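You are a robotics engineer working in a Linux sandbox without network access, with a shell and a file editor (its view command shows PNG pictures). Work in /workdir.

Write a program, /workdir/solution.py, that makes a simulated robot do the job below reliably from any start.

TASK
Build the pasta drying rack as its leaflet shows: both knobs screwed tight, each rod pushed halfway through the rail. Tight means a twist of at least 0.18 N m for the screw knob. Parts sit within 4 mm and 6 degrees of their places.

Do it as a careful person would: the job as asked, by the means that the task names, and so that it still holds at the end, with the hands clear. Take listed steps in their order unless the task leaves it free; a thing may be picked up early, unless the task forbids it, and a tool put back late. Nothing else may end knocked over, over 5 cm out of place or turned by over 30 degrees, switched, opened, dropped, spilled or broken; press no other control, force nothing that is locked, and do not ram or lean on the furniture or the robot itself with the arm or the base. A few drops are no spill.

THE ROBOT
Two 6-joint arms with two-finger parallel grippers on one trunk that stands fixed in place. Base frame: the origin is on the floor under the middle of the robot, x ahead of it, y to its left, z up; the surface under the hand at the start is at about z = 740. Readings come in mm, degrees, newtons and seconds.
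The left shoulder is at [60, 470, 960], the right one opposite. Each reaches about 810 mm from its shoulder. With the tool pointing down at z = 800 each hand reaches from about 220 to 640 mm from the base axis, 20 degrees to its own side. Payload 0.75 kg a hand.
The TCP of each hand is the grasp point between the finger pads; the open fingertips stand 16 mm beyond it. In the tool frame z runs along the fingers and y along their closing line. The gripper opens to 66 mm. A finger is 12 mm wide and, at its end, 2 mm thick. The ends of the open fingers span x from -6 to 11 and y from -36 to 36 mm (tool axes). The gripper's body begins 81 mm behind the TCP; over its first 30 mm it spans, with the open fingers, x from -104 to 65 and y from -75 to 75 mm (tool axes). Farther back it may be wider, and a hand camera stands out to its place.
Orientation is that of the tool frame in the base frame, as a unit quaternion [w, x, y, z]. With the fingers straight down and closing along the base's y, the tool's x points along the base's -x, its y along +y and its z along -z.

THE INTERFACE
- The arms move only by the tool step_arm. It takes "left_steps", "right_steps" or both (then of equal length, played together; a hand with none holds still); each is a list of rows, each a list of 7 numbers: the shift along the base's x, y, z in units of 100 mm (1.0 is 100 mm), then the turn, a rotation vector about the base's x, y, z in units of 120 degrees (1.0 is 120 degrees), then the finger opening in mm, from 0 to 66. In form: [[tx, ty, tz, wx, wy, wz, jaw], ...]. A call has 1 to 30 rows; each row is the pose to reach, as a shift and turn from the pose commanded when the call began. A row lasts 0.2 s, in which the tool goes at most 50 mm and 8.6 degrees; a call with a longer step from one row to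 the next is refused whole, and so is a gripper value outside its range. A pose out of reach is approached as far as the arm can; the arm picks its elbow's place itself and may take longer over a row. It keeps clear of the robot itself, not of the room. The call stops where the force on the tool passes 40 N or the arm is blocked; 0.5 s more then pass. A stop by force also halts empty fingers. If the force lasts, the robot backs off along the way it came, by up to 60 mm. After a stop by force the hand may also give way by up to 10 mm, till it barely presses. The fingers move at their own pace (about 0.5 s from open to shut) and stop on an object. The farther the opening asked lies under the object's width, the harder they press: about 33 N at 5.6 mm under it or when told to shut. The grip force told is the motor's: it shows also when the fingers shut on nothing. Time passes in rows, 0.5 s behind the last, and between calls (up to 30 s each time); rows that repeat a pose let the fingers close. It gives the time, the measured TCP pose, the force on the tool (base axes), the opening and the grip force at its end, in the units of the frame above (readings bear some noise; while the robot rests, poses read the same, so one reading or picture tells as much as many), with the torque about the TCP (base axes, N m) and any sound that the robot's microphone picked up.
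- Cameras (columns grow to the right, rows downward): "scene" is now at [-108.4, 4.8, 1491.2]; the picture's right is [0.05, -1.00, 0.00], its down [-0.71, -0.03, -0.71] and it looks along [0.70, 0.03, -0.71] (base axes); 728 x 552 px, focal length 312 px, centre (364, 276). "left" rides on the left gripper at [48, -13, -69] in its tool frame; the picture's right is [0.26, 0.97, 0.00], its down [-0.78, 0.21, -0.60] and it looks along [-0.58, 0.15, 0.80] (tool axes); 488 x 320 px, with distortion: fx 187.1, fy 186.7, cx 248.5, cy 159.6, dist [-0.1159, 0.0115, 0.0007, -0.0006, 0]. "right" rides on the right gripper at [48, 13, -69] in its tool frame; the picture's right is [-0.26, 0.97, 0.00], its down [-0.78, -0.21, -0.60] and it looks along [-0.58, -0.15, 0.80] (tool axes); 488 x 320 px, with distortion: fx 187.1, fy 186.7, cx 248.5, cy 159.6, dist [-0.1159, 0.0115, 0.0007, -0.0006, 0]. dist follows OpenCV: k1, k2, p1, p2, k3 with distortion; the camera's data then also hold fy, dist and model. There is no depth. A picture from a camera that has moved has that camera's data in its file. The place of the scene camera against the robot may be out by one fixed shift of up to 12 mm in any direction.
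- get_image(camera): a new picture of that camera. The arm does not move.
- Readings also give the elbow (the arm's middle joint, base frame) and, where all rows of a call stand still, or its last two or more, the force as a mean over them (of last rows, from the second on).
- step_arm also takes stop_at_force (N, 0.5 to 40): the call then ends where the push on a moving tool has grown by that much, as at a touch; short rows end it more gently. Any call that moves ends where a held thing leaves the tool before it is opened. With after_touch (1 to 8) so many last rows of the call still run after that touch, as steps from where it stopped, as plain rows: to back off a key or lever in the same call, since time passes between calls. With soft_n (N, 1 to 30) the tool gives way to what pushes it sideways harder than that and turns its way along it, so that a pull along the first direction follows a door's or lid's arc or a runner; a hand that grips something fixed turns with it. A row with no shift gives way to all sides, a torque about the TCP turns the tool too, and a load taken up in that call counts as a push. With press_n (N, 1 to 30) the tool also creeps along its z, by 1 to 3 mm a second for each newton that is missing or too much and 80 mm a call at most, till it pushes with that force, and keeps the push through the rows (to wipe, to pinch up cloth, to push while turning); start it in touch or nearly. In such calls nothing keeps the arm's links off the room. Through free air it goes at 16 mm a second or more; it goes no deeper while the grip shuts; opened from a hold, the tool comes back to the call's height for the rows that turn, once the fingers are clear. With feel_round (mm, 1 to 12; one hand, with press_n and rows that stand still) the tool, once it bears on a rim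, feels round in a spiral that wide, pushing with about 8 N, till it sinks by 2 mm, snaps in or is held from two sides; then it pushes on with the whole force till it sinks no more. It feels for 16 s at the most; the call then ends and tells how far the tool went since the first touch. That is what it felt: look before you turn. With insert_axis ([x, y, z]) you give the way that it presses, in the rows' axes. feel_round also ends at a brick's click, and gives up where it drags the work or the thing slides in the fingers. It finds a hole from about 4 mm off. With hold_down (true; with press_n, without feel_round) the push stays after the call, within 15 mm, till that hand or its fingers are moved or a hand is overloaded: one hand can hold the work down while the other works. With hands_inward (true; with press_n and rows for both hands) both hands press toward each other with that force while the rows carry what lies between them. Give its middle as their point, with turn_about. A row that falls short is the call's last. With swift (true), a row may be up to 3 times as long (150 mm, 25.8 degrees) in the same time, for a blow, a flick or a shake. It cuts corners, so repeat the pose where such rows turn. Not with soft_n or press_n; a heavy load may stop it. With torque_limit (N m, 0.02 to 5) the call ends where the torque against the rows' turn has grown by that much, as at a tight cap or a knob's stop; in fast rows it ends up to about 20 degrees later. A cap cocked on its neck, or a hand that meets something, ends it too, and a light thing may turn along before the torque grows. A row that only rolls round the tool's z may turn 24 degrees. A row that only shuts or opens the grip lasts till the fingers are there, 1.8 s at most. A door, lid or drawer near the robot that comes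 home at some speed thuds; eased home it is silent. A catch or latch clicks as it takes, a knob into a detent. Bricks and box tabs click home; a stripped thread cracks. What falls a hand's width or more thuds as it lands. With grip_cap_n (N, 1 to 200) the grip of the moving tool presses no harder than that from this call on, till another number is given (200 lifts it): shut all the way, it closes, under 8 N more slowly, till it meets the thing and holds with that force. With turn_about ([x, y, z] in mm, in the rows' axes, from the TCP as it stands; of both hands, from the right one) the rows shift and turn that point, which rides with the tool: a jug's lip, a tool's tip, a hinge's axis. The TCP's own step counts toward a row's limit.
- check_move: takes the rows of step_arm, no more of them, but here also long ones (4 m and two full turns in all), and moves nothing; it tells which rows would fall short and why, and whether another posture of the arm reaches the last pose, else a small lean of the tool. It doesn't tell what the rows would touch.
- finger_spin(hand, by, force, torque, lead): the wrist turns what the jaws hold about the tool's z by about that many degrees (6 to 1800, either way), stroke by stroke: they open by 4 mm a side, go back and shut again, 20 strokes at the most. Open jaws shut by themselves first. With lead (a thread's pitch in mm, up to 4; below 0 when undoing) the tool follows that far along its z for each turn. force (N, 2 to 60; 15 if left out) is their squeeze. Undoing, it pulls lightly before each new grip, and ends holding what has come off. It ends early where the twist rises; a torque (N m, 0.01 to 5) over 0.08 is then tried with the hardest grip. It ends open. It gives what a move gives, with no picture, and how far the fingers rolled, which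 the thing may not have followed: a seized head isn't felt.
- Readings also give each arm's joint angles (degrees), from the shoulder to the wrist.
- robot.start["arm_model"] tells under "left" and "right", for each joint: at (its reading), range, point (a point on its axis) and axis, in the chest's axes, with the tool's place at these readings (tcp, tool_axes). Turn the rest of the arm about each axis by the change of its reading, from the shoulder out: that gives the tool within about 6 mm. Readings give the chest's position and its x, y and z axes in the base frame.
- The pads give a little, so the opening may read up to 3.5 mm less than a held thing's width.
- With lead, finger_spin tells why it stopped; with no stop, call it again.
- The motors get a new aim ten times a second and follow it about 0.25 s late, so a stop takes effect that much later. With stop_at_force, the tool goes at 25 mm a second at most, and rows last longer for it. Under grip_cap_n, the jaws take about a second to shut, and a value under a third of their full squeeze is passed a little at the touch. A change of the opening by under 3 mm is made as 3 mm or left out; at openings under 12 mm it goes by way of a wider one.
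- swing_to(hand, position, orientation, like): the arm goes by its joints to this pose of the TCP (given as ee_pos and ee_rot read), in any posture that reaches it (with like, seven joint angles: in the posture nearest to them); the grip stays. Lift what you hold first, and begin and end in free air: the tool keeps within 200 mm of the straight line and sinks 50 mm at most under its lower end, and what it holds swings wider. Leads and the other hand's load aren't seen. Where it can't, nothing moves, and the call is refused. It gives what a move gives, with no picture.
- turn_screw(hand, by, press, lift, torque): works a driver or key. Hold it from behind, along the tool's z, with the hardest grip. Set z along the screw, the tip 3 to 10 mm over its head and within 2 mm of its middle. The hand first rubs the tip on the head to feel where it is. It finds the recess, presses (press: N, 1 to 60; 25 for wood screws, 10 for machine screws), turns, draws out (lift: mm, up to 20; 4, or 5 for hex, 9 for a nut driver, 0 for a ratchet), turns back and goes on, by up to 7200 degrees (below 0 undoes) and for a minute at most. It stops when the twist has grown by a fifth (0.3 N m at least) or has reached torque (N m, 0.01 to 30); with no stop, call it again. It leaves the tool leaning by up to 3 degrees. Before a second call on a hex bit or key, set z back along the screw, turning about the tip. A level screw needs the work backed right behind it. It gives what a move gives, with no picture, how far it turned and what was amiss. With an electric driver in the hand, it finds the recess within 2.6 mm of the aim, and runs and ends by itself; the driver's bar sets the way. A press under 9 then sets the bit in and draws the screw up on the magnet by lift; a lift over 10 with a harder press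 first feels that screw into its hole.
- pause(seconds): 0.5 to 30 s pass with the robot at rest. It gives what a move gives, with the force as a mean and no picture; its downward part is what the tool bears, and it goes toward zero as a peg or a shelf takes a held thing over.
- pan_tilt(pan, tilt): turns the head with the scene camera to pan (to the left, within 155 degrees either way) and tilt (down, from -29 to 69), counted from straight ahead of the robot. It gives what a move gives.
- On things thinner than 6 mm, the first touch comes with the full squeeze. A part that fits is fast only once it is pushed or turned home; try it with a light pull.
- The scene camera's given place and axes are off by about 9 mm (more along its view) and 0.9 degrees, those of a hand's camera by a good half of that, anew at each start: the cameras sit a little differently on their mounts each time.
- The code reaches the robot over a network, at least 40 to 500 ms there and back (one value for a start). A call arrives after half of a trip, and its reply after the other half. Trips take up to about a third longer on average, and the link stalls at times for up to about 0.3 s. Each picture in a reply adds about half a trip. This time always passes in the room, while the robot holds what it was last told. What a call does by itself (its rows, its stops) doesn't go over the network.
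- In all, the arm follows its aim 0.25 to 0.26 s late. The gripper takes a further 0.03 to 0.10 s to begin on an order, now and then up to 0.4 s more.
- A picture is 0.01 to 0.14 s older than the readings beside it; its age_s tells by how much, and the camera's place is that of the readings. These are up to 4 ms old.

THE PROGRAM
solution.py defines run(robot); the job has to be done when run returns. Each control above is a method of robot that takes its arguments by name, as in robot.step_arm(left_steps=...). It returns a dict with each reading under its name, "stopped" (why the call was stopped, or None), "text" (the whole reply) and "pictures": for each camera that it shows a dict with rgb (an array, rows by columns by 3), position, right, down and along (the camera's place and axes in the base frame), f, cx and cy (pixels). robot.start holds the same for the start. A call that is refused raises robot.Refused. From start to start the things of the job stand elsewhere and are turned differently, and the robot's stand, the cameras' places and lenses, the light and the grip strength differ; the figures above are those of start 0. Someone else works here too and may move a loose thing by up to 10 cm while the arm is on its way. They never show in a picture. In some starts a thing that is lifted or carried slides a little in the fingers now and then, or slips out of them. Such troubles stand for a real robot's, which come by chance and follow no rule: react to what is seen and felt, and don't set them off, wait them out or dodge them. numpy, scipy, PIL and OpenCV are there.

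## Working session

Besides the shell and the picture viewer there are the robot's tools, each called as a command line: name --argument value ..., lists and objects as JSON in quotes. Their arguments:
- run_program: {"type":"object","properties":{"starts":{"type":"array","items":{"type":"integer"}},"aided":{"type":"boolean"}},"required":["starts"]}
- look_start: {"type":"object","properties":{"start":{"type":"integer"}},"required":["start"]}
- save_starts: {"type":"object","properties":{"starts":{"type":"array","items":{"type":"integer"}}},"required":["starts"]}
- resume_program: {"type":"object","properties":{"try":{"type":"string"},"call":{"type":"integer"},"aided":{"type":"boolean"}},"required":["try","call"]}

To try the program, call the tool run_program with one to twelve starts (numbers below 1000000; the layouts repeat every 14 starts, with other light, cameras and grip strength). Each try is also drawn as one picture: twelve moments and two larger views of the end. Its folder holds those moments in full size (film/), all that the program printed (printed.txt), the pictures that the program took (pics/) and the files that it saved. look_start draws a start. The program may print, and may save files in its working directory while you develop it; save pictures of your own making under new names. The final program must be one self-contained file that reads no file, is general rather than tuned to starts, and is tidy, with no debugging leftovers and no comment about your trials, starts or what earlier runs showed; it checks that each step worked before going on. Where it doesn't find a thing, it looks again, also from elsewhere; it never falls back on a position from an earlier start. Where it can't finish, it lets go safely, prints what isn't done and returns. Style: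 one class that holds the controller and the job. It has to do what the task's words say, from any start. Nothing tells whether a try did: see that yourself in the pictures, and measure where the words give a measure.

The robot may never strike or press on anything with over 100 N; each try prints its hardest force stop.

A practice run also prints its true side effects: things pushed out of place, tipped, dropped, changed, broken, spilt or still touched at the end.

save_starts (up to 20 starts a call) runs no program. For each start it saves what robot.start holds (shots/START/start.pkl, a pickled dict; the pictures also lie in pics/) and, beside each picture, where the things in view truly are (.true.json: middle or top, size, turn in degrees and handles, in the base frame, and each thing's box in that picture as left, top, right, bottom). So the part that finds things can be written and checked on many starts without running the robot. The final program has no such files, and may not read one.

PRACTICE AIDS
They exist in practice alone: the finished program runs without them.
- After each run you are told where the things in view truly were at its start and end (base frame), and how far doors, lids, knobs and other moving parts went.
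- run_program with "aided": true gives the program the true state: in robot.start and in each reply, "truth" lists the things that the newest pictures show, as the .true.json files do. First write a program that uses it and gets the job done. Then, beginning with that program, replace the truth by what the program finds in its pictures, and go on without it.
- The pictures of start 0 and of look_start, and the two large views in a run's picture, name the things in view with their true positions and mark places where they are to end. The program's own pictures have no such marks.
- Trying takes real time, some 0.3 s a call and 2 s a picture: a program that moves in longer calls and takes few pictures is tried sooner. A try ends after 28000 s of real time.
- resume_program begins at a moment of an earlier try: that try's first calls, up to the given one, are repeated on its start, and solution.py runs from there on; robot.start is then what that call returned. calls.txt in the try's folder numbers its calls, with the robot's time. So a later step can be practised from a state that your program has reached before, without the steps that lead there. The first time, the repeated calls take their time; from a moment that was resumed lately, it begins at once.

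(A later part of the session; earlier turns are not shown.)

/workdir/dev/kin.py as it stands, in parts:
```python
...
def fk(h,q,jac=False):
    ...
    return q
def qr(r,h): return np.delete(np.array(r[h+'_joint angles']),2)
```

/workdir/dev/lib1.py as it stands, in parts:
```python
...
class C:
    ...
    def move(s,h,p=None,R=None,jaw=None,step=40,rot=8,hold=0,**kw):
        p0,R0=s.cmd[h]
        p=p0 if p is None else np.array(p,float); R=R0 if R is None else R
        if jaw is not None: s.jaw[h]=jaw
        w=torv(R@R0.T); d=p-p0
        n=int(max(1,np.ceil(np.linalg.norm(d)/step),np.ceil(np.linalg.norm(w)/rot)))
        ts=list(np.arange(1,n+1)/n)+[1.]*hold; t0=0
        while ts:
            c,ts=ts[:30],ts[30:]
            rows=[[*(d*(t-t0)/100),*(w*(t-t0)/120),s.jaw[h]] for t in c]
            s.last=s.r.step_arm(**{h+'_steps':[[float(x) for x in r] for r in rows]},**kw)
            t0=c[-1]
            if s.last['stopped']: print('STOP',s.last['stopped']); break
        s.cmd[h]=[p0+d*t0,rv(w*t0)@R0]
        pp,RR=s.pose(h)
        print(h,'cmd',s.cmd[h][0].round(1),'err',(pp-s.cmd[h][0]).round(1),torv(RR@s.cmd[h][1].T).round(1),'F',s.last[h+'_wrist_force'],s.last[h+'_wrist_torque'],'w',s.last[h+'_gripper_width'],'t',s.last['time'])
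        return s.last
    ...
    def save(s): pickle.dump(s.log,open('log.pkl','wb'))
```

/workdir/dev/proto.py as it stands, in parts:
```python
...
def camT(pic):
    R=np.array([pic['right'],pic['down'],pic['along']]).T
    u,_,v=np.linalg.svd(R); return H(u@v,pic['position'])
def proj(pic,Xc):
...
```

View /workdir/dev/m.png

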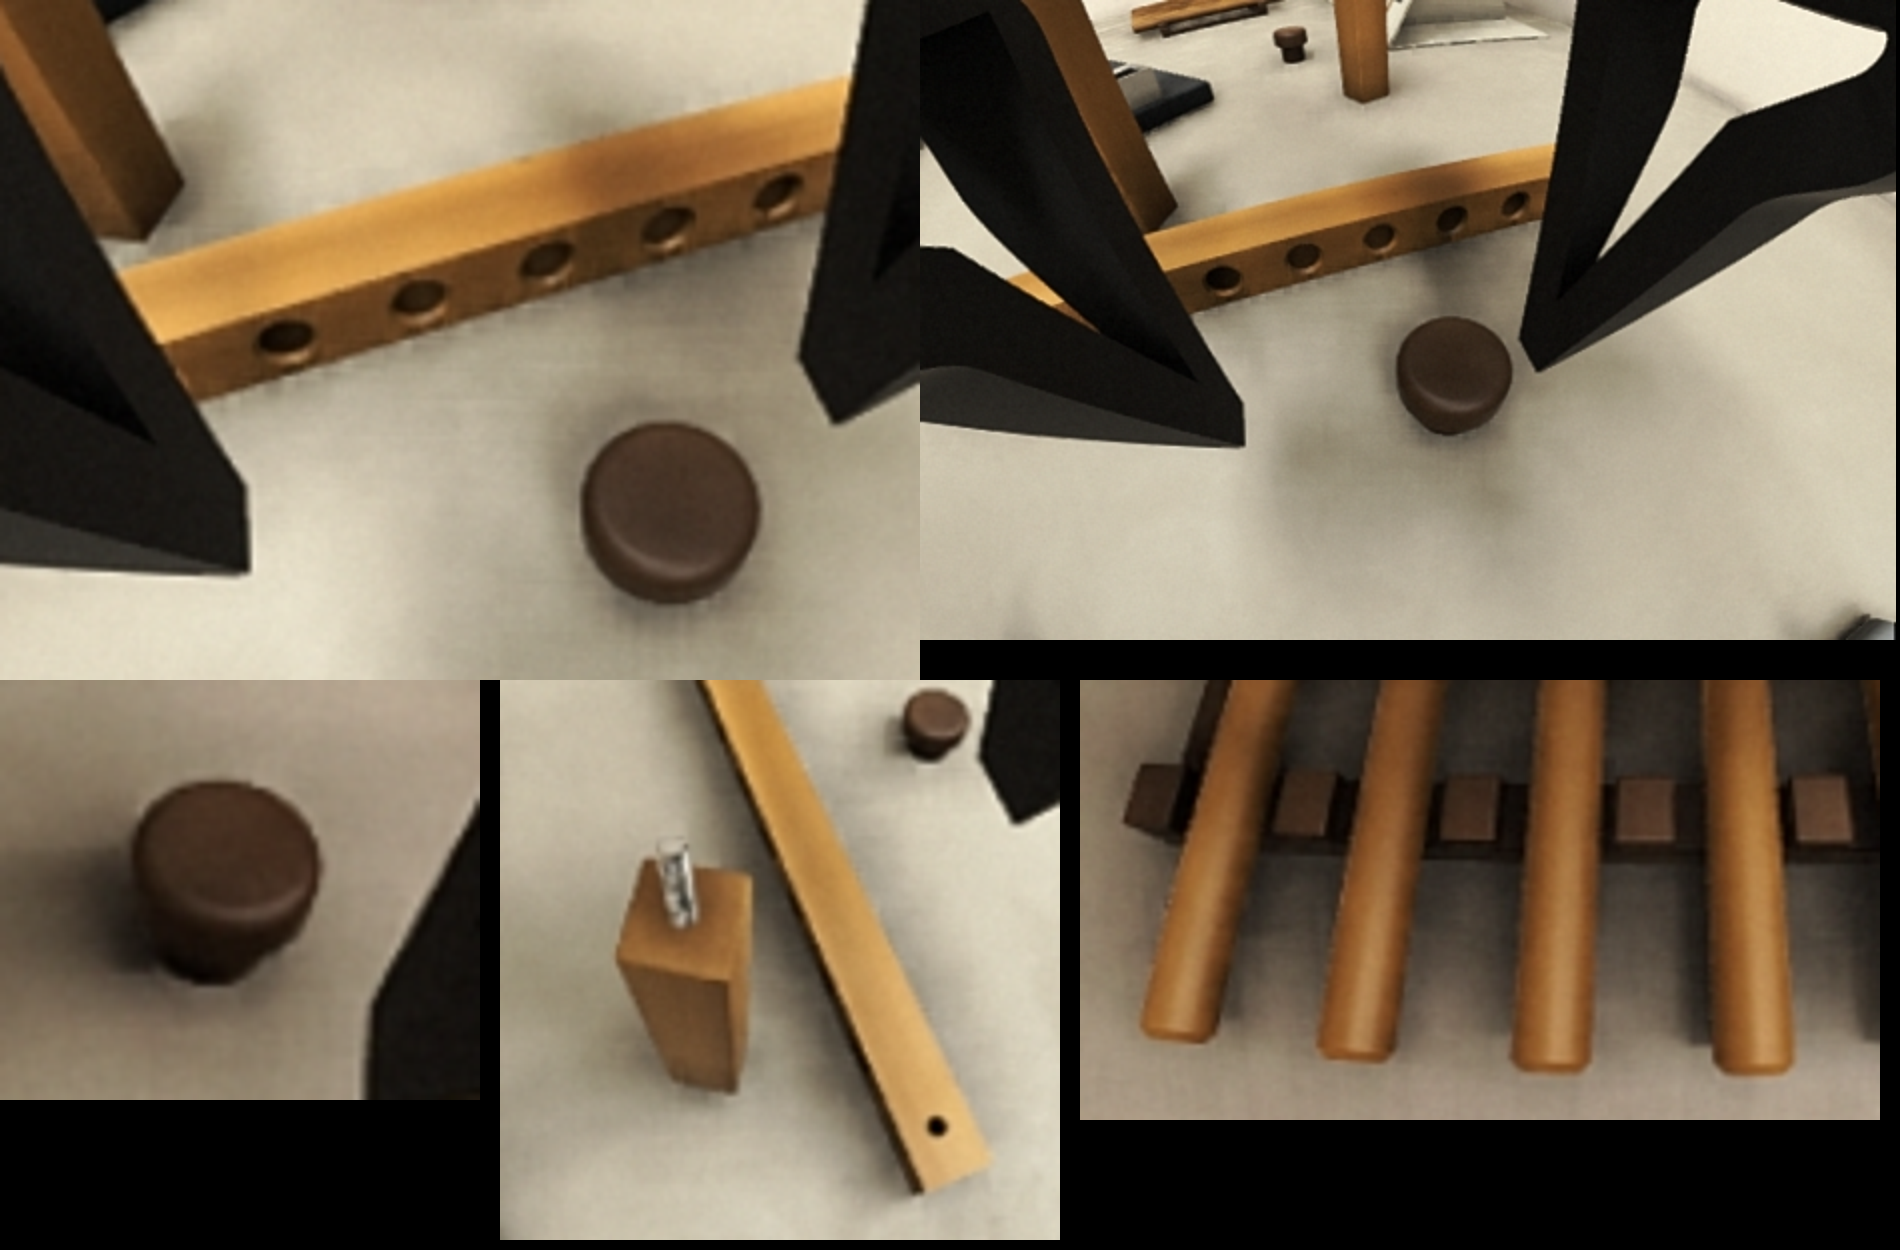

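```bash
cd /workdir; grep -n "def grav" -A12 dev/t6.py; mkdir -p src; cat > src/a_geom.py <<'E'
"""Builds the pasta drying rack: posts, rail, knobs, then rods.

Lengths are in mm and angles in degrees. A pose is a 4x4 matrix, a twist a shift and a
rotation vector. One Kalman filter holds the arms' and cameras' errors and the pose of every
part; it is fed by fitting the parts' outlines to the edges in the pictures.
"""
from types import SimpleNamespace

import cv2
import numpy as np
from scipy.spatial.transform import Rotation

DEG = np.pi / 180
X, Y, Z = AXES = np.eye(3)
TABLE = 740.0
HANDS = ("left", "right")
SIDE = {"left": 1, "right": -1}
OTHER = {"left": "right", "right": "left"}
OPEN = 66.0


# ---------------------------------------------------------------- poses

def unit(v):
    return v / np.maximum(np.linalg.norm(v, axis=-1, keepdims=True), 1e-9)


def pose(shift=(0, 0, 0), turn=(0, 0, 0)):
    """Pose(s) from a shift and a rotation vector."""
    shift, turn = np.broadcast_arrays(np.asarray(shift, float), np.asarray(turn, float))
    T = np.zeros(shift.shape[:-1] + (4, 4))
    R = Rotation.from_rotvec(turn.reshape(-1, 3) * DEG).as_matrix()
    T[..., :3, :3] = R.reshape(shift.shape + (3,))
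    T[..., :3, 3] = shift
    T[..., 3, 3] = 1
    return T


def about(axis, angle):
    """Turn(s) about one axis."""
    return pose(turn=np.multiply.outer(angle, axis))


def twist(T):
    return np.r_[T[:3, 3], Rotation.from_matrix(T[:3, :3]).as_rotvec() / DEG]


def nudge(d):
    return pose(d[..., :3], d[..., 3:])


def inv(T):
    return np.linalg.inv(T)


def carry(T, points):
    """Points (n, 3) moved by pose(s) T."""
    return points @ np.swapaxes(T[..., :3, :3], -1, -2) + T[..., None, :3, 3]


def adjoint(T):
    """Maps a twist in the frame T to the same twist in the outer frame."""
    R = T[:3, :3]
    return np.block([[R, np.cross(T[:3, 3], R.T).T * DEG], [np.zeros((3, 3)), R]])


def gap(A, B):
    """Distance and angle between two poses."""
    d = twist(inv(A) @ B)
    return np.linalg.norm(d[:3]), np.linalg.norm(d[3:])


# ---------------------------------------------------------------- the arm

SHOULDER = {h: np.array([60.0, 470.0 * SIDE[h], 960.0]) for h in HANDS}
UPPER_ARM, FOREARM, WRIST = np.array([59.55, 0, 300]), 300.0, 199.7
JOINT_RANGE = np.array([[-170, 170], [-95, 66], [14, 165], [-170, 170], [10, 113], [-170, 170]])
JOINT_AXIS = (2, 1, 1, 0, 1, 0)


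def joint_signs(hand):
    s = -SIDE[hand]
    return np.array([s, 1, 1, s, 1, s])


def links(hand, q):
    """Frames behind each of the six joints, and the tool's, for joint angles q (..., 6)."""
    angles = (q - [0, 0, 90, 0, 0, 0]) * joint_signs(hand)
    offsets = (SHOULDER[hand], 0 * X, UPPER_ARM, 0 * X, FOREARM * X, 0 * X)
    frames, T = [], np.eye(4)
    for j, offset in enumerate(offsets):
        T = T @ pose(offset, np.multiply.outer(angles[..., j], AXES[JOINT_AXIS[j]]))
        frames.append(T)
    return np.stack(frames + [T @ pose(WRIST * X, 90 * Y)], -3)


def tool_pose(hand, q):
    return links(hand, q)[..., 6, :, :]


def joint_angles(hand, T):
    """Joint angles for tool pose(s) T, elbow up and wrist bent down; NaN out of reach."""
    w = T[..., :3, 3] - WRIST * T[..., :3, 2] - SHOULDER[hand]
    d, a = np.linalg.norm(w, axis=-1), np.linalg.norm(UPPER_ARM)
    crank = np.arctan2(UPPER_ARM[0], UPPER_ARM[2])
    with np.errstate(invalid="ignore"):
        lift = np.arcsin(w[..., 2] / d) + np.arccos((a * a + d * d - FOREARM**2) / (2 * a * d))
        bend = np.arccos((a * a + FOREARM**2 - d * d) / (2 * a * FOREARM))
    arm = np.stack([np.arctan2(w[..., 1], w[..., 0]), np.pi / 2 - lift - crank,
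                    np.pi - bend + crank], -1) / DEG
    known = np.nan_to_num(arm)
    M = inv(about(Z, known[..., 0]) @ about(Y, known[..., 1] + known[..., 2] - 90))
    M = M @ T @ about(Y, -90)
    wrist = np.stack([np.arctan2(M[..., 1, 0], -M[..., 2, 0]),
                      np.arccos(np.clip(M[..., 0, 0], -1, 1)),
                      np.arctan2(M[..., 0, 1], M[..., 0, 2])], -1) / DEG
    return np.concatenate([arm, wrist], -1) * joint_signs(hand)


def loads(hand, q):
    """Gravity's torque on each joint, in parts of its largest."""
    F = links(hand, q)
    masses = [(1, UPPER_ARM * 0.7, 0.8), (2, 150 * X, 0.7), (6, -110 * Z, 1.0)]
    torque = np.zeros(np.shape(q))
    for link, centre, kg in masses:
        at = carry(F[..., link, :, :], centre[None])[..., 0, :]
        for j in range(min(link, 5) + 1):
            lever = np.cross(at - F[..., j, :3, 3], -Z)
            torque[..., j] += kg * (lever * F[..., j, :3, JOINT_AXIS[j]]).sum(-1)
    return torque * joint_signs(hand) / [1, 1100, 500, 90, 90, 90]


def chain(a, b, ra, rb, n):
    """A row of balls (x, y, z, radius)."""
    return np.linspace([*a, ra], [*b, rb], n)


def hand_balls(hand, opening):
    """Balls that cover the gripper, in the tool frame."""
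    finger = np.vstack([chain((2, 1, 12), (-3, 9, -62), 6.5, 13, 9),
                        chain((0, 8, -12), (-22, 28, -70), 8, 14, 6)])
    finger[:, 1] += opening / 2
    body = [(-80, 0, -103, 28), (-48, 0, -112, 26), (-5, 50, -100, 30), (-5, -50, -100, 30),
            (0, 0, -110, 36), (0, 0, -150, 38), (0, 0, -195, 40), (48, -13 * SIDE[hand], -92, 20)]
    return np.vstack([finger, finger * [1, -1, 1, 1], body])


# ---------------------------------------------------------------- the parts

WOOD, SLATE, BROWN, STEEL, HOLE = range(5)
SOCKET_X, SOCKET_FLOOR, COLLAR_TOP = 130.0, 16.0, 40.0
POST_HEIGHT, STUD_TOP = 150.0, 185.0
RAIL_HEIGHT, HOLE_PITCH = 24.0, 30.0
KNOB_HEIGHT, ROD_HALF = 28.0, 110.0


def outline(centre, tangent, face1, face2, radius, material, flat=False):
    """Rows that describe points on a rounded edge between two faces, or on a flat marking."""
    columns = np.broadcast_arrays(centre, tangent, face1, face2, np.array([radius, material, flat]))
    return np.hstack(columns).astype(float)


def box_outline(centre, half, radius, material):
    rows = []
    for a in range(3):
        length = half[a] - radius - 1.5
        along = np.linspace(-length, length, int(np.clip(length / 1.5, 7, 40)))[:, None] * AXES[a]
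        for s, t in ((1, 1), (1, -1), (-1, 1), (-1, -1)):
            n1, n2 = s * AXES[a - 1], t * AXES[a - 2]
            corner = centre + (n1 + n2) * (np.array(half) - radius)
            rows.append(outline(corner + along, AXES[a], n1, n2, radius, material))
    return np.vstack(rows)


def circle(axis, n):
    """Radial and tangent directions round an axis."""
    radial = about(axis, np.arange(n) * 360 / n)[:, :3, :3] @ np.roll(axis, 1)
    return radial, np.cross(axis, radial)


def cylinder_outline(axis, low, high, radius, rounding, material, n):
    along = np.linspace(low + rounding + 1, high - rounding - 1, int(np.clip((high - low) / 3, 3, 40)))
    rows = [outline(along[:, None] * axis, axis, 0 * X, 0 * X, radius, material)]
    radial, tangent = circle(axis, n)
    for end, s in ((low, -1), (high, 1)):
        rim = (end - s * rounding) * axis + (radius - rounding) * radial
        rows.append(outline(rim, tangent, s * axis, radial, rounding, material))
    return np.vstack(rows)


def hole_outline(centre, normal, radius, n):
    radial, tangent = circle(normal, n)
    return outline(centre + radius * radial, tangent, normal, -radial, 0, HOLE, True)


def collar_outline(x):
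    along = np.linspace(-13, 13, 9)[:, None]
    return np.vstack([outline([x, 0, 39.3] + 17.2 * n + along * np.cross(Z, n), np.cross(Z, n),
                              Z, n, 0, STEEL, True) for n in (X, Y, -X, -Y)])


SHAPES = {
    "base": SimpleNamespace(
        material=SLATE,
        boxes=[((0, 0, 8), (155, 55, 8))] + [((s * SOCKET_X, 0, 28), (17, 17, 11)) for s in (-1, 1)],
        outline=np.vstack([box_outline(9.3 * Z, (155, 55, 9.3), 5.5, SLATE),
                           collar_outline(SOCKET_X), collar_outline(-SOCKET_X)])),
    "post": SimpleNamespace(
        material=WOOD,
        boxes=[((0, 0, 75), (13, 13, 75)), ((0, 0, 167.5), (3, 3, 17.5))],
        outline=box_outline(75 * Z, (13, 13, 75), 1.2, WOOD)),
    "rail": SimpleNamespace(
        material=WOOD,
        boxes=[((0, 0, 0), (148, 13, 12))],
        outline=np.vstack([box_outline(0 * Z, (148, 13, 12), 0.3, WOOD)]
                          + [hole_outline(s * SOCKET_X * X + 12 * n, n, 3.5, 8)
                             for s in (-1, 1) for n in (Z, -Z)])),
    "knob": SimpleNamespace(
        material=BROWN,
        boxes=[((0, 0, 21), (11, 11, 7)), ((0, 0, 7), (7, 7, 7))],
        outline=np.vstack([cylinder_outline(Z, 14, 28, 16, 2.5, BROWN, 36),
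                           cylinder_outline(Z, 0, 16, 10, 1, BROWN, 24)])),
    "rod": SimpleNamespace(
        material=WOOD,
        boxes=[((0, 0, 0), (ROD_HALF, 5, 5))],
        outline=cylinder_outline(X, -ROD_HALF, ROD_HALF, 6, 1.5, WOOD, 16)),
}
E
cd dev; cat > t11.py <<'E'
import sys; exec(open('../src/a_geom.py').read())
import kin
rng=np.random.default_rng(0)
for h in HANDS:
    q=rng.uniform(JOINT_RANGE[:,0],JOINT_RANGE[:,1],(200,6)); q[:,1]=rng.uniform(-20,60,200); q[:,2]=rng.uniform(15,110,200)
    T=tool_pose(h,q); p,R=kin.fk(h,q[0]); print(np.abs(T[0,:3,3]-p).max(),np.abs(T[0,:3,:3]-R).max(), np.abs(joint_angles(h,T)-q).max())
    print(loads(h,np.array([0,40,50,0,90,0.])),loads(h,np.array([0,10,90,30,50,0.])))
print({k:len(v.outline) for k,v in SHAPES.items()})
E
python3 t11.py
```

```text
4:def grav(h,q):
5-    p,R,J,P=fk(h,q,True); tau=np.zeros(6); A=J[3:].T
6-    # rough link masses (kg) at points
7-    pts=[(.8,(P[1]+P[2])/2,2),(.7,(P[2]+P[4])/2,3),(.4,P[4]+R[:,2]*35,5),(.6,P[4]+R[:,2]*105+R[:,0]*8,6)]
8-    for m,c,n in pts:
9-        for j in range(n): tau[j]+=A[j]@np.cross((c-P[j])/1000,[0,0,-9.81*m])
10-    return tau
11-for s in res:
12-  for h in('left','right'):
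13-    L=[l for l in res[s] if l['cam']==h]
14-    for l in L:
15-        l['p']=np.array(l['r'][h+'_ee_pos']);l['R']=q2R(l['r'][h+'_ee_rot']); l['q']=ik(h,l['p'],l['R'],qr(l['r'],h)); l['Tc']=camT(l['pic']); l['g']=grav(h,l['q'])
16-        l['mt']=np.linalg.inv(H(l['R'],l['p']))@l['Tc']
5.684341886080802e-14 2.220446049250313e-16 212.9340099012731
[-0.          0.85809687  0.81       -0.          0.         -0.        ] [-0.00000000e+00  6.32334167e-01  8.90591475e-01 -3.75945909e-01
  4.13807133e-01 -1.97372982e-16]
5.684341886080802e-14 1.6653345369377348e-16 7.673861546209082e-13
[0.         0.85809687 0.81       0.         0.         0.        ] [ 0.00000000e+00  6.32334167e-01  8.90591475e-01 -3.75945909e-01
  4.13807133e-01 -1.97372982e-16]
{'base': 388, 'post': 216, 'rail': 248, 'knob': 129, 'rod': 72}
```

```bash
cd /workdir; python3 - <<'E'
import re
s=open('src/a_geom.py').read()
s=s.replace('''        material=SLATE,
''','''        material=SLATE, inset=3,
''').replace('''        material=WOOD,
        boxes=[((0, 0, 75)''','''        material=WOOD, inset=1,
        boxes=[((0, 0, 75)''').replace('''        material=WOOD,
        boxes=[((0, 0, 0), (148''','''        material=WOOD, inset=1,
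        boxes=[((0, 0, 0), (148''').replace('''        material=BROWN,
        boxes=[((0, 0, 21), (11, 11, 7)), ((0, 0, 7), (7, 7, 7))],''','''        material=BROWN, inset=4.5,
        boxes=[((0, 0, 21), (16, 16, 7)), ((0, 0, 7), (10, 10, 7))],''').replace('''        material=WOOD,
        boxes=[((0, 0, 0), (ROD_HALF, 5, 5))],''','''        material=WOOD, inset=2.5,
        boxes=[((0, 0, 0), (ROD_HALF, 6, 6))],''')
s+='''

# ---------------------------------------------------------------- pictures

def project(lens, points):
    """Pixels of points in the camera's frame."""
    xy = points[..., :2] / np.maximum(points[..., 2:], 1.0)
    r2 = np.minimum((xy**2).sum(-1, keepdims=True), 9)
    k1, k2, p1, p2, k3 = lens.dist
    p = np.array([p2, p1])
    xy = xy * (1 + r2 * (k1 + r2 * (k2 + r2 * k3)) + 2 * (xy @ p)[..., None]) + r2 * p
    return xy * lens.focal + lens.centre


def in_picture(lens, points, border=4):
    uv = project(lens, points)
    inside = ((uv > border) & (uv < lens.size - 1 - border)).all(-1)
    return inside & (points[..., 2] > 15) & (points[..., 2] > 0.4 * np.linalg.norm(points, axis=-1))


def looks_like(material, colour):
    """Whether white-balanced colours can belong to a material."""
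    r, g, b = np.moveaxis(colour, -1, 0)
    light = (r + g + b) / 3
    yellow, red = (g - b) / (3 * light + 0.1), (r - g) / (3 * light + 0.1)
    wood = (yellow > 0.085) & (red > 0.05) & (r > 0.17)
    if material == WOOD:
        return wood
    if material == BROWN:
        return ~wood & (red > 0.035) & (light < 0.5)
    return ~wood & (light < 0.45)


def edge_candidates(image, uv, normal, material, reach):
    """Up to four edges of the right kind along each outward normal, in pixels from uv."""
    s = np.arange(-reach - 3, reach + 3.01, 0.5)
    line = uv[:, None] + s[:, None] * normal[:, None]
    profile = 0
    for k in (-1, 0, 1):
        at = (line + k * (normal[:, None, ::-1] * [-1, 1])).astype(np.float32)
        profile = profile + cv2.remap(image, at, None, cv2.INTER_CUBIC, borderMode=cv2.BORDER_REPLICATE) / 3
    step, inner, outer = profile[:, 6:-2] - profile[:, 2:-6], profile[:, :-8], profile[:, 8:]
    rise, strength = step.mean(-1), np.linalg.norm(step, axis=-1)
    wood_in, wood_out = looks_like(WOOD, inner), looks_like(WOOD, outer)
    fits = np.choose(material[:, None], [
        wood_in & ~wood_out,
        looks_like(SLATE, inner) & ~wood_out & (rise > 0.12),
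        looks_like(BROWN, inner) & (outer.mean(-1) > 1.5 * inner.mean(-1)) & (rise > 0.05),
        ~wood_in & looks_like(SLATE, outer) & (rise < -0.08),
        wood_in & (rise < -0.25 * inner.mean(-1))])
    a, b, c = strength[:, :-2], strength[:, 1:-1], strength[:, 2:]
    peak = (b > a) & (b >= c) & (b > 0.1) & fits[:, 1:-1]
    found = np.where(peak, s[5:-5] + 0.25 * (a - c) / np.minimum(a - 2 * b + c, -1e-6), 1e3)
    nearest = np.argsort(np.abs(found), axis=1)[:, :4]
    return np.take_along_axis(found, nearest, 1), np.take_along_axis(np.sign(rise[:, 1:-1]), nearest, 1)


def hidden(points, eye, boxes, balls):
    """Which lines of sight from points (..., 3) to the eye meet a box or a ball."""
    ray = eye - points
    length = np.linalg.norm(ray, axis=-1, keepdims=True)
    ray = ray / length
    along = ray @ balls[:, :3].T - (ray * points).sum(-1, keepdims=True)
    away = (balls[:, :3]**2).sum(-1) - 2 * points @ balls[:, :3].T + (points**2).sum(-1, keepdims=True)
    along_ray = np.clip(along, 0, length - 12)
    blocked = (away - along_ray * (2 * along - along_ray) < balls[:, 3]**2).any(-1)
    for T, half in boxes:
        start, d = (points - T[:3, 3]) @ T[:3, :3], ray @ T[:3, :3] + 1e-9
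        enter = ((-np.sign(d) * half - start) / d).max(-1)
        leave = ((np.sign(d) * half - start) / d).min(-1)
        blocked |= (leave > np.maximum(enter, 0.5)) & (enter < length[..., 0])
    return blocked
'''
open('src/a_geom.py','w').write(s)
E
cat > src/b_see.py <<'E'


class PastaRack:
    """The controller and the job."""

    def __init__(self, robot):
        self.robot = robot
        self.rng = np.random.default_rng(0)
        self.nodes, self.P = {}, np.zeros((0, 0))
        self.lens, self.white, self.fixtures = {}, {}, []
        self.q, self.opening, self.errors = {}, {}, {}
        for hand in HANDS:
            self.add(hand + " stand", None, pose(SHOULDER[hand]), [5, 5, 5, 0.3, 0.3, 0.01])
            self.add(hand, hand + " stand", pose(), WOBBLE)
            self.errors[hand] = self.add(hand + " joints", None, None, JOINT_ERRORS)
            self.errors[hand].value = np.zeros(12)
        self.read(robot.start)
        for camera, picture in robot.start["pictures"].items():
            self.mount(camera, picture)
        self.add("shot", None, pose(), SHOT)

    # ------------------------------------------------------------ the filter

    def add(self, name, parent, T, sigma, kind=None):
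        """Enters a frame into the filter, or enters it anew, with fresh uncertainty."""
        if name in self.nodes:
            slot = self.nodes[name].slot
        else:
            slot = slice(len(self.P), len(self.P) + len(sigma))
            self.P = np.pad(self.P, (0, len(sigma)))
        self.P[slot], self.P[:, slot] = 0, 0
        self.P[slot, slot] = np.diag(np.square(sigma)) if np.ndim(sigma) == 1 else sigma
        self.nodes[name] = SimpleNamespace(parent=parent, T=T, slot=slot, kind=kind)
        return self.nodes[name]

    def mount(self, camera, picture):
        R = np.transpose([picture["right"], picture["down"], picture["along"]])
        T = pose(picture["position"], Rotation.from_matrix(R).as_rotvec() / DEG)
        self.lens[camera] = SimpleNamespace(
            focal=np.array([picture["f"], picture.get("fy", picture["f"])]),
            centre=np.array([picture["cx"], picture["cy"]]) - 0.5,
            dist=picture.get("dist", np.zeros(5)), size=np.array(picture["rgb"].shape[1::-1]))
        if camera in HANDS:
            self.add(camera + " camera", camera, inv(tool_pose(camera, self.q[camera])) @ T,
                     [4, 4, 9, 0.5, 0.5, 0.5])
        else:
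            self.add(camera + " camera", None, T, [8, 8, 10, 0.8, 0.8, 0.8])

    def read(self, reply):
        """Takes in a reply's readings; the tool's pose refines the coarser joint angles."""
        self.reply = reply
        for hand in HANDS:
            q = np.delete(np.array(reply[hand + "_joint angles"], float), 2)
            w, *xyz = reply[hand + "_ee_rot"]
            told = pose(reply[hand + "_ee_pos"], Rotation.from_quat([*xyz, w]).as_rotvec() / DEG)
            F = links(hand, q)
            weight = np.array([10, 10, 10, 15, 15, 15])
            J = adjoint(inv(F[6])) @ joint_twists(hand, F) * weight[:, None]
            q += np.linalg.solve(J.T @ J + np.eye(6) / 0.035**2, J.T @ (twist(inv(F[6]) @ told) * weight))
            if hand in self.q and np.abs(q - self.q[hand]).max() > 0.02:
                node, keep = self.nodes[hand], np.exp(-np.linalg.norm(q - self.q[hand]) / 80)
                node.T = nudge(keep * twist(node.T))
                self.P[node.slot] *= keep
                self.P[:, node.slot] *= keep
                self.P[node.slot, node.slot] += (1 - keep**2) * np.diag(np.square(WOBBLE))
            self.q[hand], self.opening[hand] = q, reply[hand + "_gripper_width"]

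    def true_angles(self, hand, q):
        offset, give = self.errors[hand].value.reshape(2, 6)
        return q + offset + give * loads(hand, q)

    def true_links(self, hand, q):
        stand = self.nodes[hand + " stand"].T @ pose(-SHOULDER[hand])
        F = stand @ links(hand, self.true_angles(hand, q))
        F[..., 6, :, :] = F[..., 6, :, :] @ self.nodes[hand].T
        return F

    def where(self, name):
        if name is None:
            return np.eye(4)
        if name in HANDS:
            return self.true_links(name, self.q[name])[6]
        return self.where(self.nodes[name].parent) @ self.nodes[name].T

    def sensitivity(self, name):
        """How a frame moves, as a twist in the base frame, with each entry of the state."""
        if name is None:
            return np.zeros((6, len(self.P)))
        node = self.nodes[name]
        G = self.sensitivity(node.parent)
        G[:, node.slot] += adjoint(self.where(name))
        if name in HANDS:
            J = joint_twists(name, self.true_links(name, self.q[name]))
            G[:, self.errors[name].slot] = np.hstack([J, J * loads(name, self.q[name])])
        return G

    def relative(self, name, viewer):
        """A frame's pose in another one, and how that pose moves with the state."""
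        T = self.where(name)
        G = adjoint(inv(T)) @ (self.sensitivity(name) - self.sensitivity(viewer))
        return inv(self.where(viewer)) @ T, G

    def doubt(self, name, viewer):
        G = self.relative(name, viewer)[1]
        return G @ self.P @ G.T

    def fuse(self, name, viewer, measured, information, gradient):
        """Iterated Kalman update with a measurement of one frame's pose in another."""
        total = np.zeros(len(self.P))
        for _ in range(3):
            T, G = self.relative(name, viewer)
            gain = self.P @ G.T @ inv(np.eye(6) + information @ G @ self.P @ G.T)
            step = gain @ (gradient + information @ (G @ total - twist(inv(measured) @ T))) - total
            total += step
            for node in self.nodes.values():
                if node.T is None:
                    node.value += step[node.slot]
                else:
                    node.T = node.T @ nudge(step[node.slot])
        self.P -= gain @ information @ G @ self.P
        self.P = (self.P + self.P.T) / 2

    # ------------------------------------------------------------ seeing

    def parts(self, kind=None):
        return [n for n, node in self.nodes.items() if node.kind and kind in (None, node.kind)]

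    def boxes(self, names, grow=0.0):
        return [(T @ pose(centre), np.add(half, grow)) for n in names for T in [self.where(n)]
                for centre, half in SHAPES[self.nodes[n].kind].boxes]

    def balls(self, hand, q=None, opening=None, load=None):
        """Balls that cover an arm at joint angles q, and those of its load (in the tool frame)."""
        F = self.true_links(hand, self.q[hand] if q is None else q)
        tool = hand_balls(hand, self.opening[hand] if opening is None else opening)
        groups = [(1, chain(0 * X, UPPER_ARM, 55, 50, 6)), (2, chain(0 * X, 250 * X, 50, 42, 6)),
                  (6, tool if load is None else np.vstack([tool, load]))]
        centres = np.concatenate([carry(F[..., k, :, :], b[:, :3]) for k, b in groups], -2)
        radii = np.concatenate([b[:, 3] for _, b in groups])
        return np.concatenate([centres, np.broadcast_to(radii[:, None], centres[..., :1].shape)], -1)

    def photo(self, camera):
        picture = self.robot.get_image(camera=camera)["pictures"][camera]
        image = picture["rgb"].astype(np.float32)
        pixels = image[::3, ::3].reshape(-1, 3)
        if camera not in self.white:
            light = pixels.mean(1)
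            self.white[camera] = np.median(pixels[light > np.percentile(light, 65)], 0)
        self.add("shot", camera + " camera", pose(), SHOT)
        return SimpleNamespace(camera=camera, lens=self.lens[camera], image=image / self.white[camera],
                               balls=np.vstack([self.balls(h) for h in HANDS]), T=self.where("shot"))

    def contour(self, view, kind, T, boxes):
        """The visible outline of a part at pose T: points in its frame, pixels, outward normals."""
        shape, seen_from = SHAPES[kind], inv(view.T) @ T
        rows = np.vstack([shape.outline, shape.outline[shape.outline[:, 14] == 0]])
        centre, tangent, face1, face2 = rows[:, :12].reshape(-1, 4, 3).transpose(1, 0, 2)
        sight = unit(inv(seen_from)[:3, 3] - centre)
        out = unit(np.cross(tangent, sight))
        out[len(shape.outline):] *= -1
        flat = rows[:, 14] == 1
        out[flat] = face2[flat]
        keep = np.minimum((out * face1).sum(1), (out * face2).sum(1)) >= 0
        keep &= np.maximum(np.abs((sight * face1).sum(1)), np.abs((sight * face2).sum(1))) > 0.1 * face1.any(1) - 1e-9
        keep[flat] = (sight * face1).sum(1)[flat] > 0.25
        points = centre + rows[:, 12:13] * out
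        keep &= in_picture(view.lens, carry(seen_from, points))
        own = [(T @ pose(c), np.subtract(half, shape.inset)) for c, half in shape.boxes]
        keep[keep] = ~hidden(carry(T, points[keep]), view.T[:3, 3], boxes + own, view.balls)
        points, tangent, out = points[keep], tangent[keep], out[keep]
        uv, ahead, beside = (project(view.lens, carry(seen_from, points + d))
                             for d in (0, 0.1 * tangent, 0.1 * out))
        normal = unit((ahead - uv)[:, ::-1] * [1, -1])
        normal *= np.sign((normal * (beside - uv)).sum(1))[:, None]
        weight = np.minimum(1, 10 * np.linalg.norm(ahead - uv, axis=1))
        return points, uv, normal, rows[keep, 13].astype(int), weight

    def fit(self, view, kind, start, doubt, boxes):
        """Fits a part's outline to a picture, starting at a pose with this covariance."""
        result = SimpleNamespace(T=start, shown=0, matched=0, share=0.0)
        prior, x, reach = inv(doubt + 1e-6 * np.eye(6)), np.zeros(6), None
        for _ in range(6):
            T = start @ nudge(x)
            points, uv, normal, material, weight = self.contour(view, kind, T, boxes)
            if len(points) < 8:
                return result
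            moved = project(view.lens, carry(inv(view.T) @ T @ nudge(0.01 * np.eye(6)), points))
            J = ((moved - uv) * normal).sum(-1).T / 0.01
            first = reach is None
            if first:
                reach = np.clip(3 * np.sqrt(((J @ doubt) * J).sum(1).max()), 3, 36)
            found, polarity = edge_candidates(view.image, uv, normal, material, int(reach))
            d = np.zeros(8)
            if first:
                guesses = self.rng.multivariate_normal(np.zeros(6), doubt, int(60 * reach), method="eigh")
                guesses[0] = 0
                miss = np.abs((guesses @ J.T)[..., None] - found).min(-1)
                score = np.exp(-miss**2 / (0.03 * reach**2 + 1)) @ weight
                d[:6] = guesses[(score - 0.1 * ((guesses @ prior) * guesses).sum(1)).argmax()]
            for k in range(7):
                pick = np.abs(found - (J @ d[:6])[:, None]).argmin(1)[:, None]
                K = np.c_[J, np.ones(len(J)), np.take_along_axis(polarity, pick, 1)]
                offset = np.take_along_axis(found, pick, 1)[:, 0]
                miss = offset - K @ d
                w = np.clip(1 - (miss / max(1.3, 0.45 * reach * 0.8**k))**2, 0, 1)**2 * weight / 0.4**2
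                A, b = K.T @ (w[:, None] * K) + np.diag([0] * 6 + [16, 10]), K.T @ (w * offset)
                d = np.linalg.solve(A + np.pad(prior, (0, 2)), b - np.r_[prior @ x, 0, 0])
            x = x + d[:6]
            if reach <= 3 and not first:
                break
            reach = max(3, reach / 2.5)
        bias = A[:6, 6:] @ inv(A[6:, 6:])
        A, b = A[:6, :6] - bias @ A[6:, :6], b[:6] - bias @ b[6:]
        temper = inv(np.eye(6) + A @ np.diag(np.square(MODEL_ERROR)))
        good = np.abs(offset - K @ d) < 1
        return SimpleNamespace(T=start @ nudge(x), about=T, information=temper @ A, gradient=temper @ b,
                               shown=len(good), matched=good.sum(), share=good.mean(),
                               surprise=np.sqrt(x @ prior @ x), uv=uv, good=good, miss=offset - K @ d, bias=d[6:])

    def track(self, view, names):
        """Updates the filter with these parts' outlines in the newest picture."""
        results = {}
        for name in names:
            others = self.boxes([n for n in self.parts() if n != name], 1.5)
            fit = self.fit(view, self.nodes[name].kind, self.where(name), self.doubt(name, "shot"), others)
            fit.seen = fit.matched >= 10 and fit.share > 0.45 and fit.surprise < 7
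            if fit.seen:
                self.fuse(name, "shot", inv(view.T) @ fit.about, fit.information, fit.gradient)
                view.T = self.where("shot")
            results[name] = fit
        return results
E
python3 - <<'E'
s=open('/workdir/src/a_geom.py').read()
s=s.replace('''def joint_angles(hand, T):''','''def joint_twists(hand, F):
    """The twist that a degree of each joint makes, for the frames F."""
    return np.transpose([adjoint(F[j])[:, 3 + JOINT_AXIS[j]] for j in range(6)]) * joint_signs(hand)


def joint_angles(hand, T):''')
s=s.replace('''JOINT_AXIS = (2, 1, 1, 0, 1, 0)
''','''JOINT_AXIS = (2, 1, 1, 0, 1, 0)

# Standard deviations: joint offsets and their give under gravity, what these leave unexplained,
# the noise of a camera's pose, and the error of an outline.
JOINT_ERRORS = [1.2, 1.2, 1.2, 3, 3, 3, 0.01, 0.6, 0.5, 0.4, 0.4, 0.01]
WOBBLE = [0.4, 0.4, 0.4, 0.1, 0.1, 0.1]
SHOT = [0.15, 0.15, 0.15, 0.06, 0.06, 0.06]
MODEL_ERROR = [0.15, 0.15, 0.15, 0.06, 0.06, 0.06]
''')
open('/workdir/src/a_geom.py','w').write(s)
E
cat > dev/off.py <<'E'
# offline helpers
import pickle, json, glob, time, os
D=os.path.dirname(os.path.abspath(__file__))
exec(''.join(open(f).read() for f in sorted(glob.glob(D+'/../src/[a-z]_*.py'))))
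np.set_printoptions(suppress=True,linewidth=220,precision=2)
class Fake:
    def __init__(s,start): s.start=start
    def get_image(s,camera): return {'pictures':{camera:s.pic}}
def start_of(s): return pickle.load(open(f'{D}/../shots/{s}/start.pkl','rb'))
KIND={'slate base':'base','square post':'post','drilled rail':'rail','screw knob':'knob','drying rod':'rod'}
def truth_parts(things):
    out=[]
    for t in things:
        k=KIND.get(t['name'])
        if not k: continue
        c=t['centre']; z={'rail':752,'rod':758}.get(k,740)
        out.append((k,pose([c[0],c[1],z],[0,0,t['yaw']+(90 if k=='rod' else 0)])))
    return out
def truth_of(s): return truth_parts(json.load(open(f'{D}/../shots/{s%14}/pics/000_scene.true.json'))['things'])
def overlay(view,res,z=2,balls=False):
    im=np.clip(view.image*200,0,255).astype(np.uint8); im=cv2.resize(im,None,fx=z,fy=z,interpolation=cv2.INTER_CUBIC)
    for f in res.values():
        if not f.shown: continue
        for uv,g in zip(f.uv,f.good): cv2.circle(im,tuple(int(v) for v in (uv+.5)*z),1,((0,255,0) if getattr(f,'seen',1) else (0,200,255)) if g else (255,0,0),-1)
    if balls:
        P=carry(inv(view.T),view.balls[:,:3])
        for p,r in zip(P,view.balls[:,3]):
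            if p[2]<=r*.5: continue
            u=unit(p); a=unit(np.cross(u,[0,1,0.01])); b=np.cross(u,a); d=np.linalg.norm(p)
            if d<=r: continue
            t=np.linspace(0,2*np.pi,40)[:,None]; c=u*np.sqrt(d*d-r*r)+r*(np.cos(t)*a+np.sin(t)*b)
            ok=c[:,2]>.3*np.linalg.norm(c,axis=1)
            if ok.sum()>2: cv2.polylines(im,[((project(view.lens,c[ok])+.5)*z).astype(np.int32)],False,(0,150,255),1)
    return im
def grid(ims,cols,path):
    from PIL import Image
    h=max(i.shape[0] for i in ims);w=max(i.shape[1] for i in ims)
    W=np.zeros((h*((len(ims)+cols-1)//cols),w*cols,3),np.uint8)
    for k,i in enumerate(ims): W[k//cols*h:k//cols*h+i.shape[0],k%cols*w:k%cols*w+i.shape[1]]=i
    Image.fromarray(W).save(path)
E
cat > dev/t12.py <<'E'
from off import *
import sys
s=int(sys.argv[1]); L=pickle.load(open(f'../runs/005_start{s}/log.pkl','rb'))
f=Fake(start_of(s)); c=PastaRack(f)
for i,(k,T) in enumerate(truth_of(s)):
    c.add(f'{k}{i}',None,T,[2,2,.05,.02,.02,1] if k!='rod' else [2,2,1,.01,.3,1],k)
ims=[]
for l in L:
    c.read(l['r']); f.pic=l['pic']
    if l['cam']=='scene' : c.mount('scene',l['pic'])
    t=time.time(); v=c.photo(l['cam']); d0=c.where('shot'); r=c.track(v,c.parts())
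    print(l['cam'][0],f'{time.time()-t:.1f}',twist(inv(d0)@v.T),' '.join(f"{n[:2]}{x.matched}/{x.shown}{'' if x.seen else '!'}" for n,x in r.items() if x.shown), r['base0'].bias if r['base0'].shown else '')
    ims.append(overlay(v,r,2,True)[:640,:976])
for h in HANDS: print(h,c.errors[h].value,twist(c.nodes[h+' stand'].T)-np.r_[SHOULDER[h],0,0,0],c.nodes[h+' camera'].T[:3,3],np.sqrt(np.diag(c.P)[c.nodes[h+' camera'].slot]))
for n,(k,T) in zip(c.parts(),truth_of(s)): print(n,twist(inv(T)@c.where(n)))
grid([ims[i] for i in (1,7,18,25)],2,'m.png')
pickle.dump((c.nodes,c.P),open(f'state{s}.pkl','wb'))
E
cd dev; python3 t12.py 0
```

```text
l 0.3 [ 5.96 -1.43  7.99 -1.35  0.45  3.56] ba117/134 po38/62 po0/10! ra12/30! ro6/11! ro10/15 ro14/20 ro14/28 ro16/63! ro20/72! ro50/83 kn33/61 [ 0.29 -0.29]
l 0.3 [ 8.71 -1.52  2.59  0.14  0.19  0.36] ba193/220 po86/106 po105/106 ra68/110 ro4/12! ro57/65 ro86/96 ro87/96 ro73/96 kn22/27 [ 0.26 -0.17]
l 0.2 [-1.92  2.52 -1.15  0.18  0.01  0.14] ba185/217 po90/106 po14/26 ra32/82! ro69/96 ro76/96 ro61/96 kn48/67 [ 0.29 -0.3 ]
l 0.2 [ 0.53 -0.53 -0.23 -0.2   0.   -0.01] ba164/196 po81/106 ra19/57! ro55/59 ro67/96 ro54/96 ro63/96 kn46/61 kn24/62! [ 0.33 -0.33]
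l 0.2 [-0.99  0.49 -0.15  0.12  0.06  0.16] ba127/157 po2/59! po9/9! ra8/33! ro23/46 ro12/60! ro10/45! ro17/48! ro14/39! ro12/28! ro14/35! kn32/63 [ 0.3  -0.17]
l 0.3 [ 0.38  0.56 -0.1   0.13  0.02  0.05] ba126/148 po56/69 po53/60 ra41/60 ro18/20 ro45/62 ro58/90 ro77/96 kn21/25 kn23/28 [ 0.31 -0.04]
l 0.2 [ 0.42  0.18  0.29  0.11 -0.07 -0.03] ba161/178 po0/40! po103/106 ra20/51! ro36/96! ro38/96! ro32/88! ro33/73 ro27/63! ro22/42 ro17/31 kn0/28! kn31/64 [ 0.3 -0.1]
l 0.2 [-0.33 -0.25 -0.15  0.02  0.09  0.07] ba148/209 po53/60 ra47/82 ro31/31 kn34/44 kn0/53! [ 0.26 -0.27]
l 0.3 [ 0.23  0.1   0.13  0.04 -0.02 -0.01] ba193/219 po103/106 ra43/51 ro79/96 ro70/96 ro53/96 ro56/96 ro47/96 ro38/75 ro25/48 kn42/64 [ 0.28 -0.2 ]
l 0.2 [ 0.36  0.07 -0.31  0.01 -0.08 -0.03] ba172/220 po80/106 po11/15 ra57/110 ro13/14 ro41/48 ro67/69 kn27/30 kn0/28! [ 0.28 -0.1 ]
l 0.3 [ 0.04 -0.22  0.63 -0.01 -0.02  0.07] ba181/219 po103/106 ra43/76 ro77/96 ro51/96 ro56/96 ro74/96 ro80/96 ro80/96 ro68/96 kn28/63! [ 0.29 -0.19]
l 0.2 [-0.02 -0.05  0.23  0.01  0.03 -0.05] ba163/191 po87/105 ra32/64 ro91/96 ro66/96 kn29/53 kn23/65! [ 0.23 -0.28]
l 0.2 [ 0.37  0.28  0.29  0.09 -0.11 -0.02] ba160/190 po56/97 ra56/105 ro6/33! ro10/35! ro11/30! ro21/42 ro38/51 ro51/62 ro59/72 kn9/9! kn26/61! [ 0.38 -0.2 ]
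l 0.2 [-0.59  0.03 -0.23 -0.04  0.04  0.12] ba158/201 po24/33 po55/57 ra58/64 ro37/56 ro51/96 ro62/96 kn37/63 [ 0.28 -0.13]
l 0.2 [-0.09  0.09  0.36 -0.03  0.14  0.06] ba161/188 po87/106 po0/11! ra26/64! ro45/60 kn33/54 kn41/64 [ 0.19 -0.34]
l 0.2 [-0.1  -0.16  0.11 -0.05 -0.   -0.01] ba149/191 po84/105 po3/74! ra23/53! ro20/20 ro61/96 kn22/52! kn48/65 [ 0.23 -0.33]
r 0.3 [ 3.49  1.84 10.99 -0.05 -1.8   4.04] ba149/186 po49/79 ra118/124 ro50/53 ro14/54! ro16/54! ro18/56! ro17/56! ro19/56! ro43/96! kn47/62 kn49/65 [ 0.31 -0.3 ]
r 0.2 [-1.05  0.46  0.28  0.07 -0.41  0.32] ba156/195 po68/106 po43/106! ra90/94 ro25/56! ro15/90! ro17/56! ro21/96! ro22/96! ro43/96! ro58/96 kn52/64 kn9/13! [ 0.26 -0.22]
r 0.3 [ 2.59  3.8   1.47  0.07 -0.17 -0.39] ba125/163 po101/106 po44/51 ra119/124 ro46/48 ro16/51! ro12/51! ro13/51! ro13/51! ro14/52! ro48/95 kn44/58 kn0/11! [ 0.27 -0.24]
r 0.2 [ 0.04  0.06  0.07  0.04 -0.03  0.02] ba130/159 po100/106 po19/40 ra121/124 ro44/47 ro19/51! ro11/50! ro13/51! ro12/51! ro13/51! ro47/96 kn47/61 kn8/8! [ 0.24 -0.29]
r 0.3 [-0.    0.1   0.49  0.07 -0.13 -0.1 ] ba180/220 po52/56 po105/107 ra24/25 ro29/56 ro16/96! ro18/56! ro21/96! ro21/96! ro44/96 ro64/96 kn44/62 [ 0.27 -0.19]
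r 0.2 [ 0.28 -0.4  -0.52 -0.02  0.11  0.03] ba167/192 po90/106 po31/106! ra58/76 ro43/53 ro13/54! ro14/53! ro16/55! ro16/55! ro14/56! ro43/96! [ 0.31 -0.26]
r 0.2 [-1.62 -0.26  0.05  0.01  0.1   0.06] ba175/197 po0/28! po84/87 ra39/86 ro45/46 ro17/55! ro18/54! ro16/57! ro17/57! ro15/57! ro41/96! kn0/61! kn40/65 [ 0.26 -0.26]
r 0.2 [ 0.02  0.    0.08 -0.1  -0.    0.04] ba197/218 po104/106 po105/106 ra58/58 ro49/54 ro16/56! ro20/55! ro11/56! ro15/56! ro16/63! ro48/96 kn28/44 [ 0.32 -0.25]
r 0.2 [-0.53 -0.59  0.33 -0.18  0.11  0.04] ba192/216 po71/106 po76/107 ra60/67 ro48/51 ro15/53! ro15/52! ro11/53! ro15/55! ro12/55! ro43/96! [ 0.3  -0.22]
r 0.3 [-0.03 -0.5  -0.59 -0.04  0.15  0.03] ba176/190 po53/106 po32/49 ra62/124 ro35/41 ro9/49! ro35/51 ro16/96! ro21/96! ro18/96! ro43/96! kn46/62 kn47/63 [ 0.34 -0.27]
r 0.2 [ 0.31  0.17 -0.23  0.05 -0.08 -0.  ] ba194/216 po91/106 po106/106 ra73/80 ro52/53 ro19/55! ro17/54! ro13/56! ro15/56! ro15/85! ro42/96! [ 0.33 -0.24]
r 0.3 [ 0.36  0.08  0.47  0.02 -0.08 -0.02] ba137/156 po77/107 ra69/89 ro29/76! ro20/96! ro17/56! ro30/96! ro27/96! ro51/96 ro62/96 kn52/64 kn43/62 [ 0.31 -0.17]
r 0.3 [ 0.17  0.44  0.16 -0.   -0.04  0.01] ba187/220 po86/107 po102/106 ra69/73 ro31/96! ro19/96! ro17/96! ro29/96! ro42/96! ro54/96 ro75/96 kn48/64 [ 0.35 -0.25]
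r 0.3 [-0.03 -0.53  0.06 -0.   -0.01  0.04] ba164/184 po80/106 po4/106! ra87/92 ro34/55 ro17/88! ro14/55! ro17/96! ro28/96! ro41/96! ro69/96 kn50/65 kn18/27 [ 0.3  -0.23]
r 0.2 [ 0.03 -0.1  -0.28 -0.06  0.08 -0.02] ba128/138 po74/107 ra68/78 ro23/42 ro15/45! ro29/56 ro17/96! ro21/96! ro24/96! ro55/96 kn51/64 kn40/61 [ 0.26 -0.2 ]
r 0.3 [0.2  0.61 0.69 0.09 0.02 0.08] ba183/215 po79/107 po102/106 ra64/74 ro72/96 ro50/96 ro45/96 ro53/96 ro43/96! ro35/96! ro28/75! kn44/51 kn50/64 [ 0.3  -0.19]
s 0.2 [  7.01  10.9  -14.97   0.34  -0.33  -0.12] ba214/230 po80/107 po101/106 ra107/113 ro90/96 ro91/96 ro91/96 ro93/96 ro94/96 ro92/96 ro93/96 kn50/62 kn49/62 [ 0.16 -0.39]
l 0.2 [-0.26 -0.47  0.29  0.    0.09  0.08] ba94/100 ro31/34 ro13/39! ro16/43! ro70/93 ro69/96 ro83/96 ro87/96 kn0/66! [ 0.36 -0.09]
l 0.2 [ 0.07  0.06 -0.26  0.03  0.07  0.02] ba81/93 ro29/32 ro10/37! ro11/41! ro34/52 ro74/96 ro71/96 ro79/96 kn0/46! [ 0.39 -0.05]
l 0.2 [-0.04  0.2   0.06 -0.02  0.   -0.  ] ba61/89 ro30/31 ro10/35! ro9/39! ro12/49! ro39/57 ro66/96 ro75/96 kn0/24! [ 0.39 -0.15]
l 0.2 [-0.13  0.01 -0.17 -0.    0.03  0.02] ba34/73 ro17/18 ro9/18! ro8/24! ro11/31! ro11/37! ro40/47 ro78/96 kn0/24! [ 0.27 -0.12]
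l 0.2 [ 0.24  0.22  0.18  0.04  0.03 -0.03] ba1/91! ro34/38 ro16/50! ro40/58 ro70/86 ro45/57 ro17/20 [ 0.1  -0.16]
l 0.1 [-0.01 -0.08  0.08  0.07  0.02  0.02] ba0/58! ro27/28 ro7/22! ro9/14! ro0/26! ro0/83! [0. 0.]
l 0.2 [ 0.08 -0.11 -0.1  -0.09  0.03  0.01] ba0/74! ro47/80 ro44/61 ro33/44 ro21/24 ro0/62! [0. 0.]
left [ 0.25 -0.04  0.37 -0.78  2.07 -2.89  0.   -0.08  0.11 -0.08 -0.13  0.  ] [ 8.51 -0.85 -1.32  0.18 -0.23 -0.  ] [ 51.52  -9.52 -66.41] [0.51 0.56 0.68 0.05 0.29 0.39]
right [-0.3  -0.08  0.14  1.05 -0.34  3.43  0.    0.31  0.03 -0.22  0.    0.  ] [-0.41 -0.22 -2.32  0.02 -0.37  0.  ] [ 40.17   7.9  -61.82] [0.54 0.58 0.93 0.08 0.3  0.4 ]
base0 [ 0.22  0.45  0.07 -0.   -0.    0.35]
post1 [-0.26  0.48 -0.03 -0.01  0.01  0.18]
post2 [ 0.15  0.27  0.03 -0.   -0.    0.23]
rail3 [0.06 0.29 0.04 0.   0.02 0.1 ]
rod4 [ 0.66  1.27 -2.36 -0.    0.13  0.4 ]
rod5 [ 0.52  0.52 -2.02 -0.    0.13  0.48]
rod6 [ 0.19  0.08 -2.24  0.    0.1   0.28]
rod7 [-0.04  0.49 -1.02  0.    0.06  0.17]
rod8 [-0.07 -0.2  -0.84  0.    0.03  0.26]
rod9 [ 0.19  0.04 -0.45  0.    0.05  0.25]
rod10 [-0.44 -0.35 -0.57 -0.    0.01  0.24]
knob11 [-0.1  -0.54 -0.03  0.    0.   -0.  ]
knob12 [-0.68  0.59 -0.05  0.    0.    0.02]
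```

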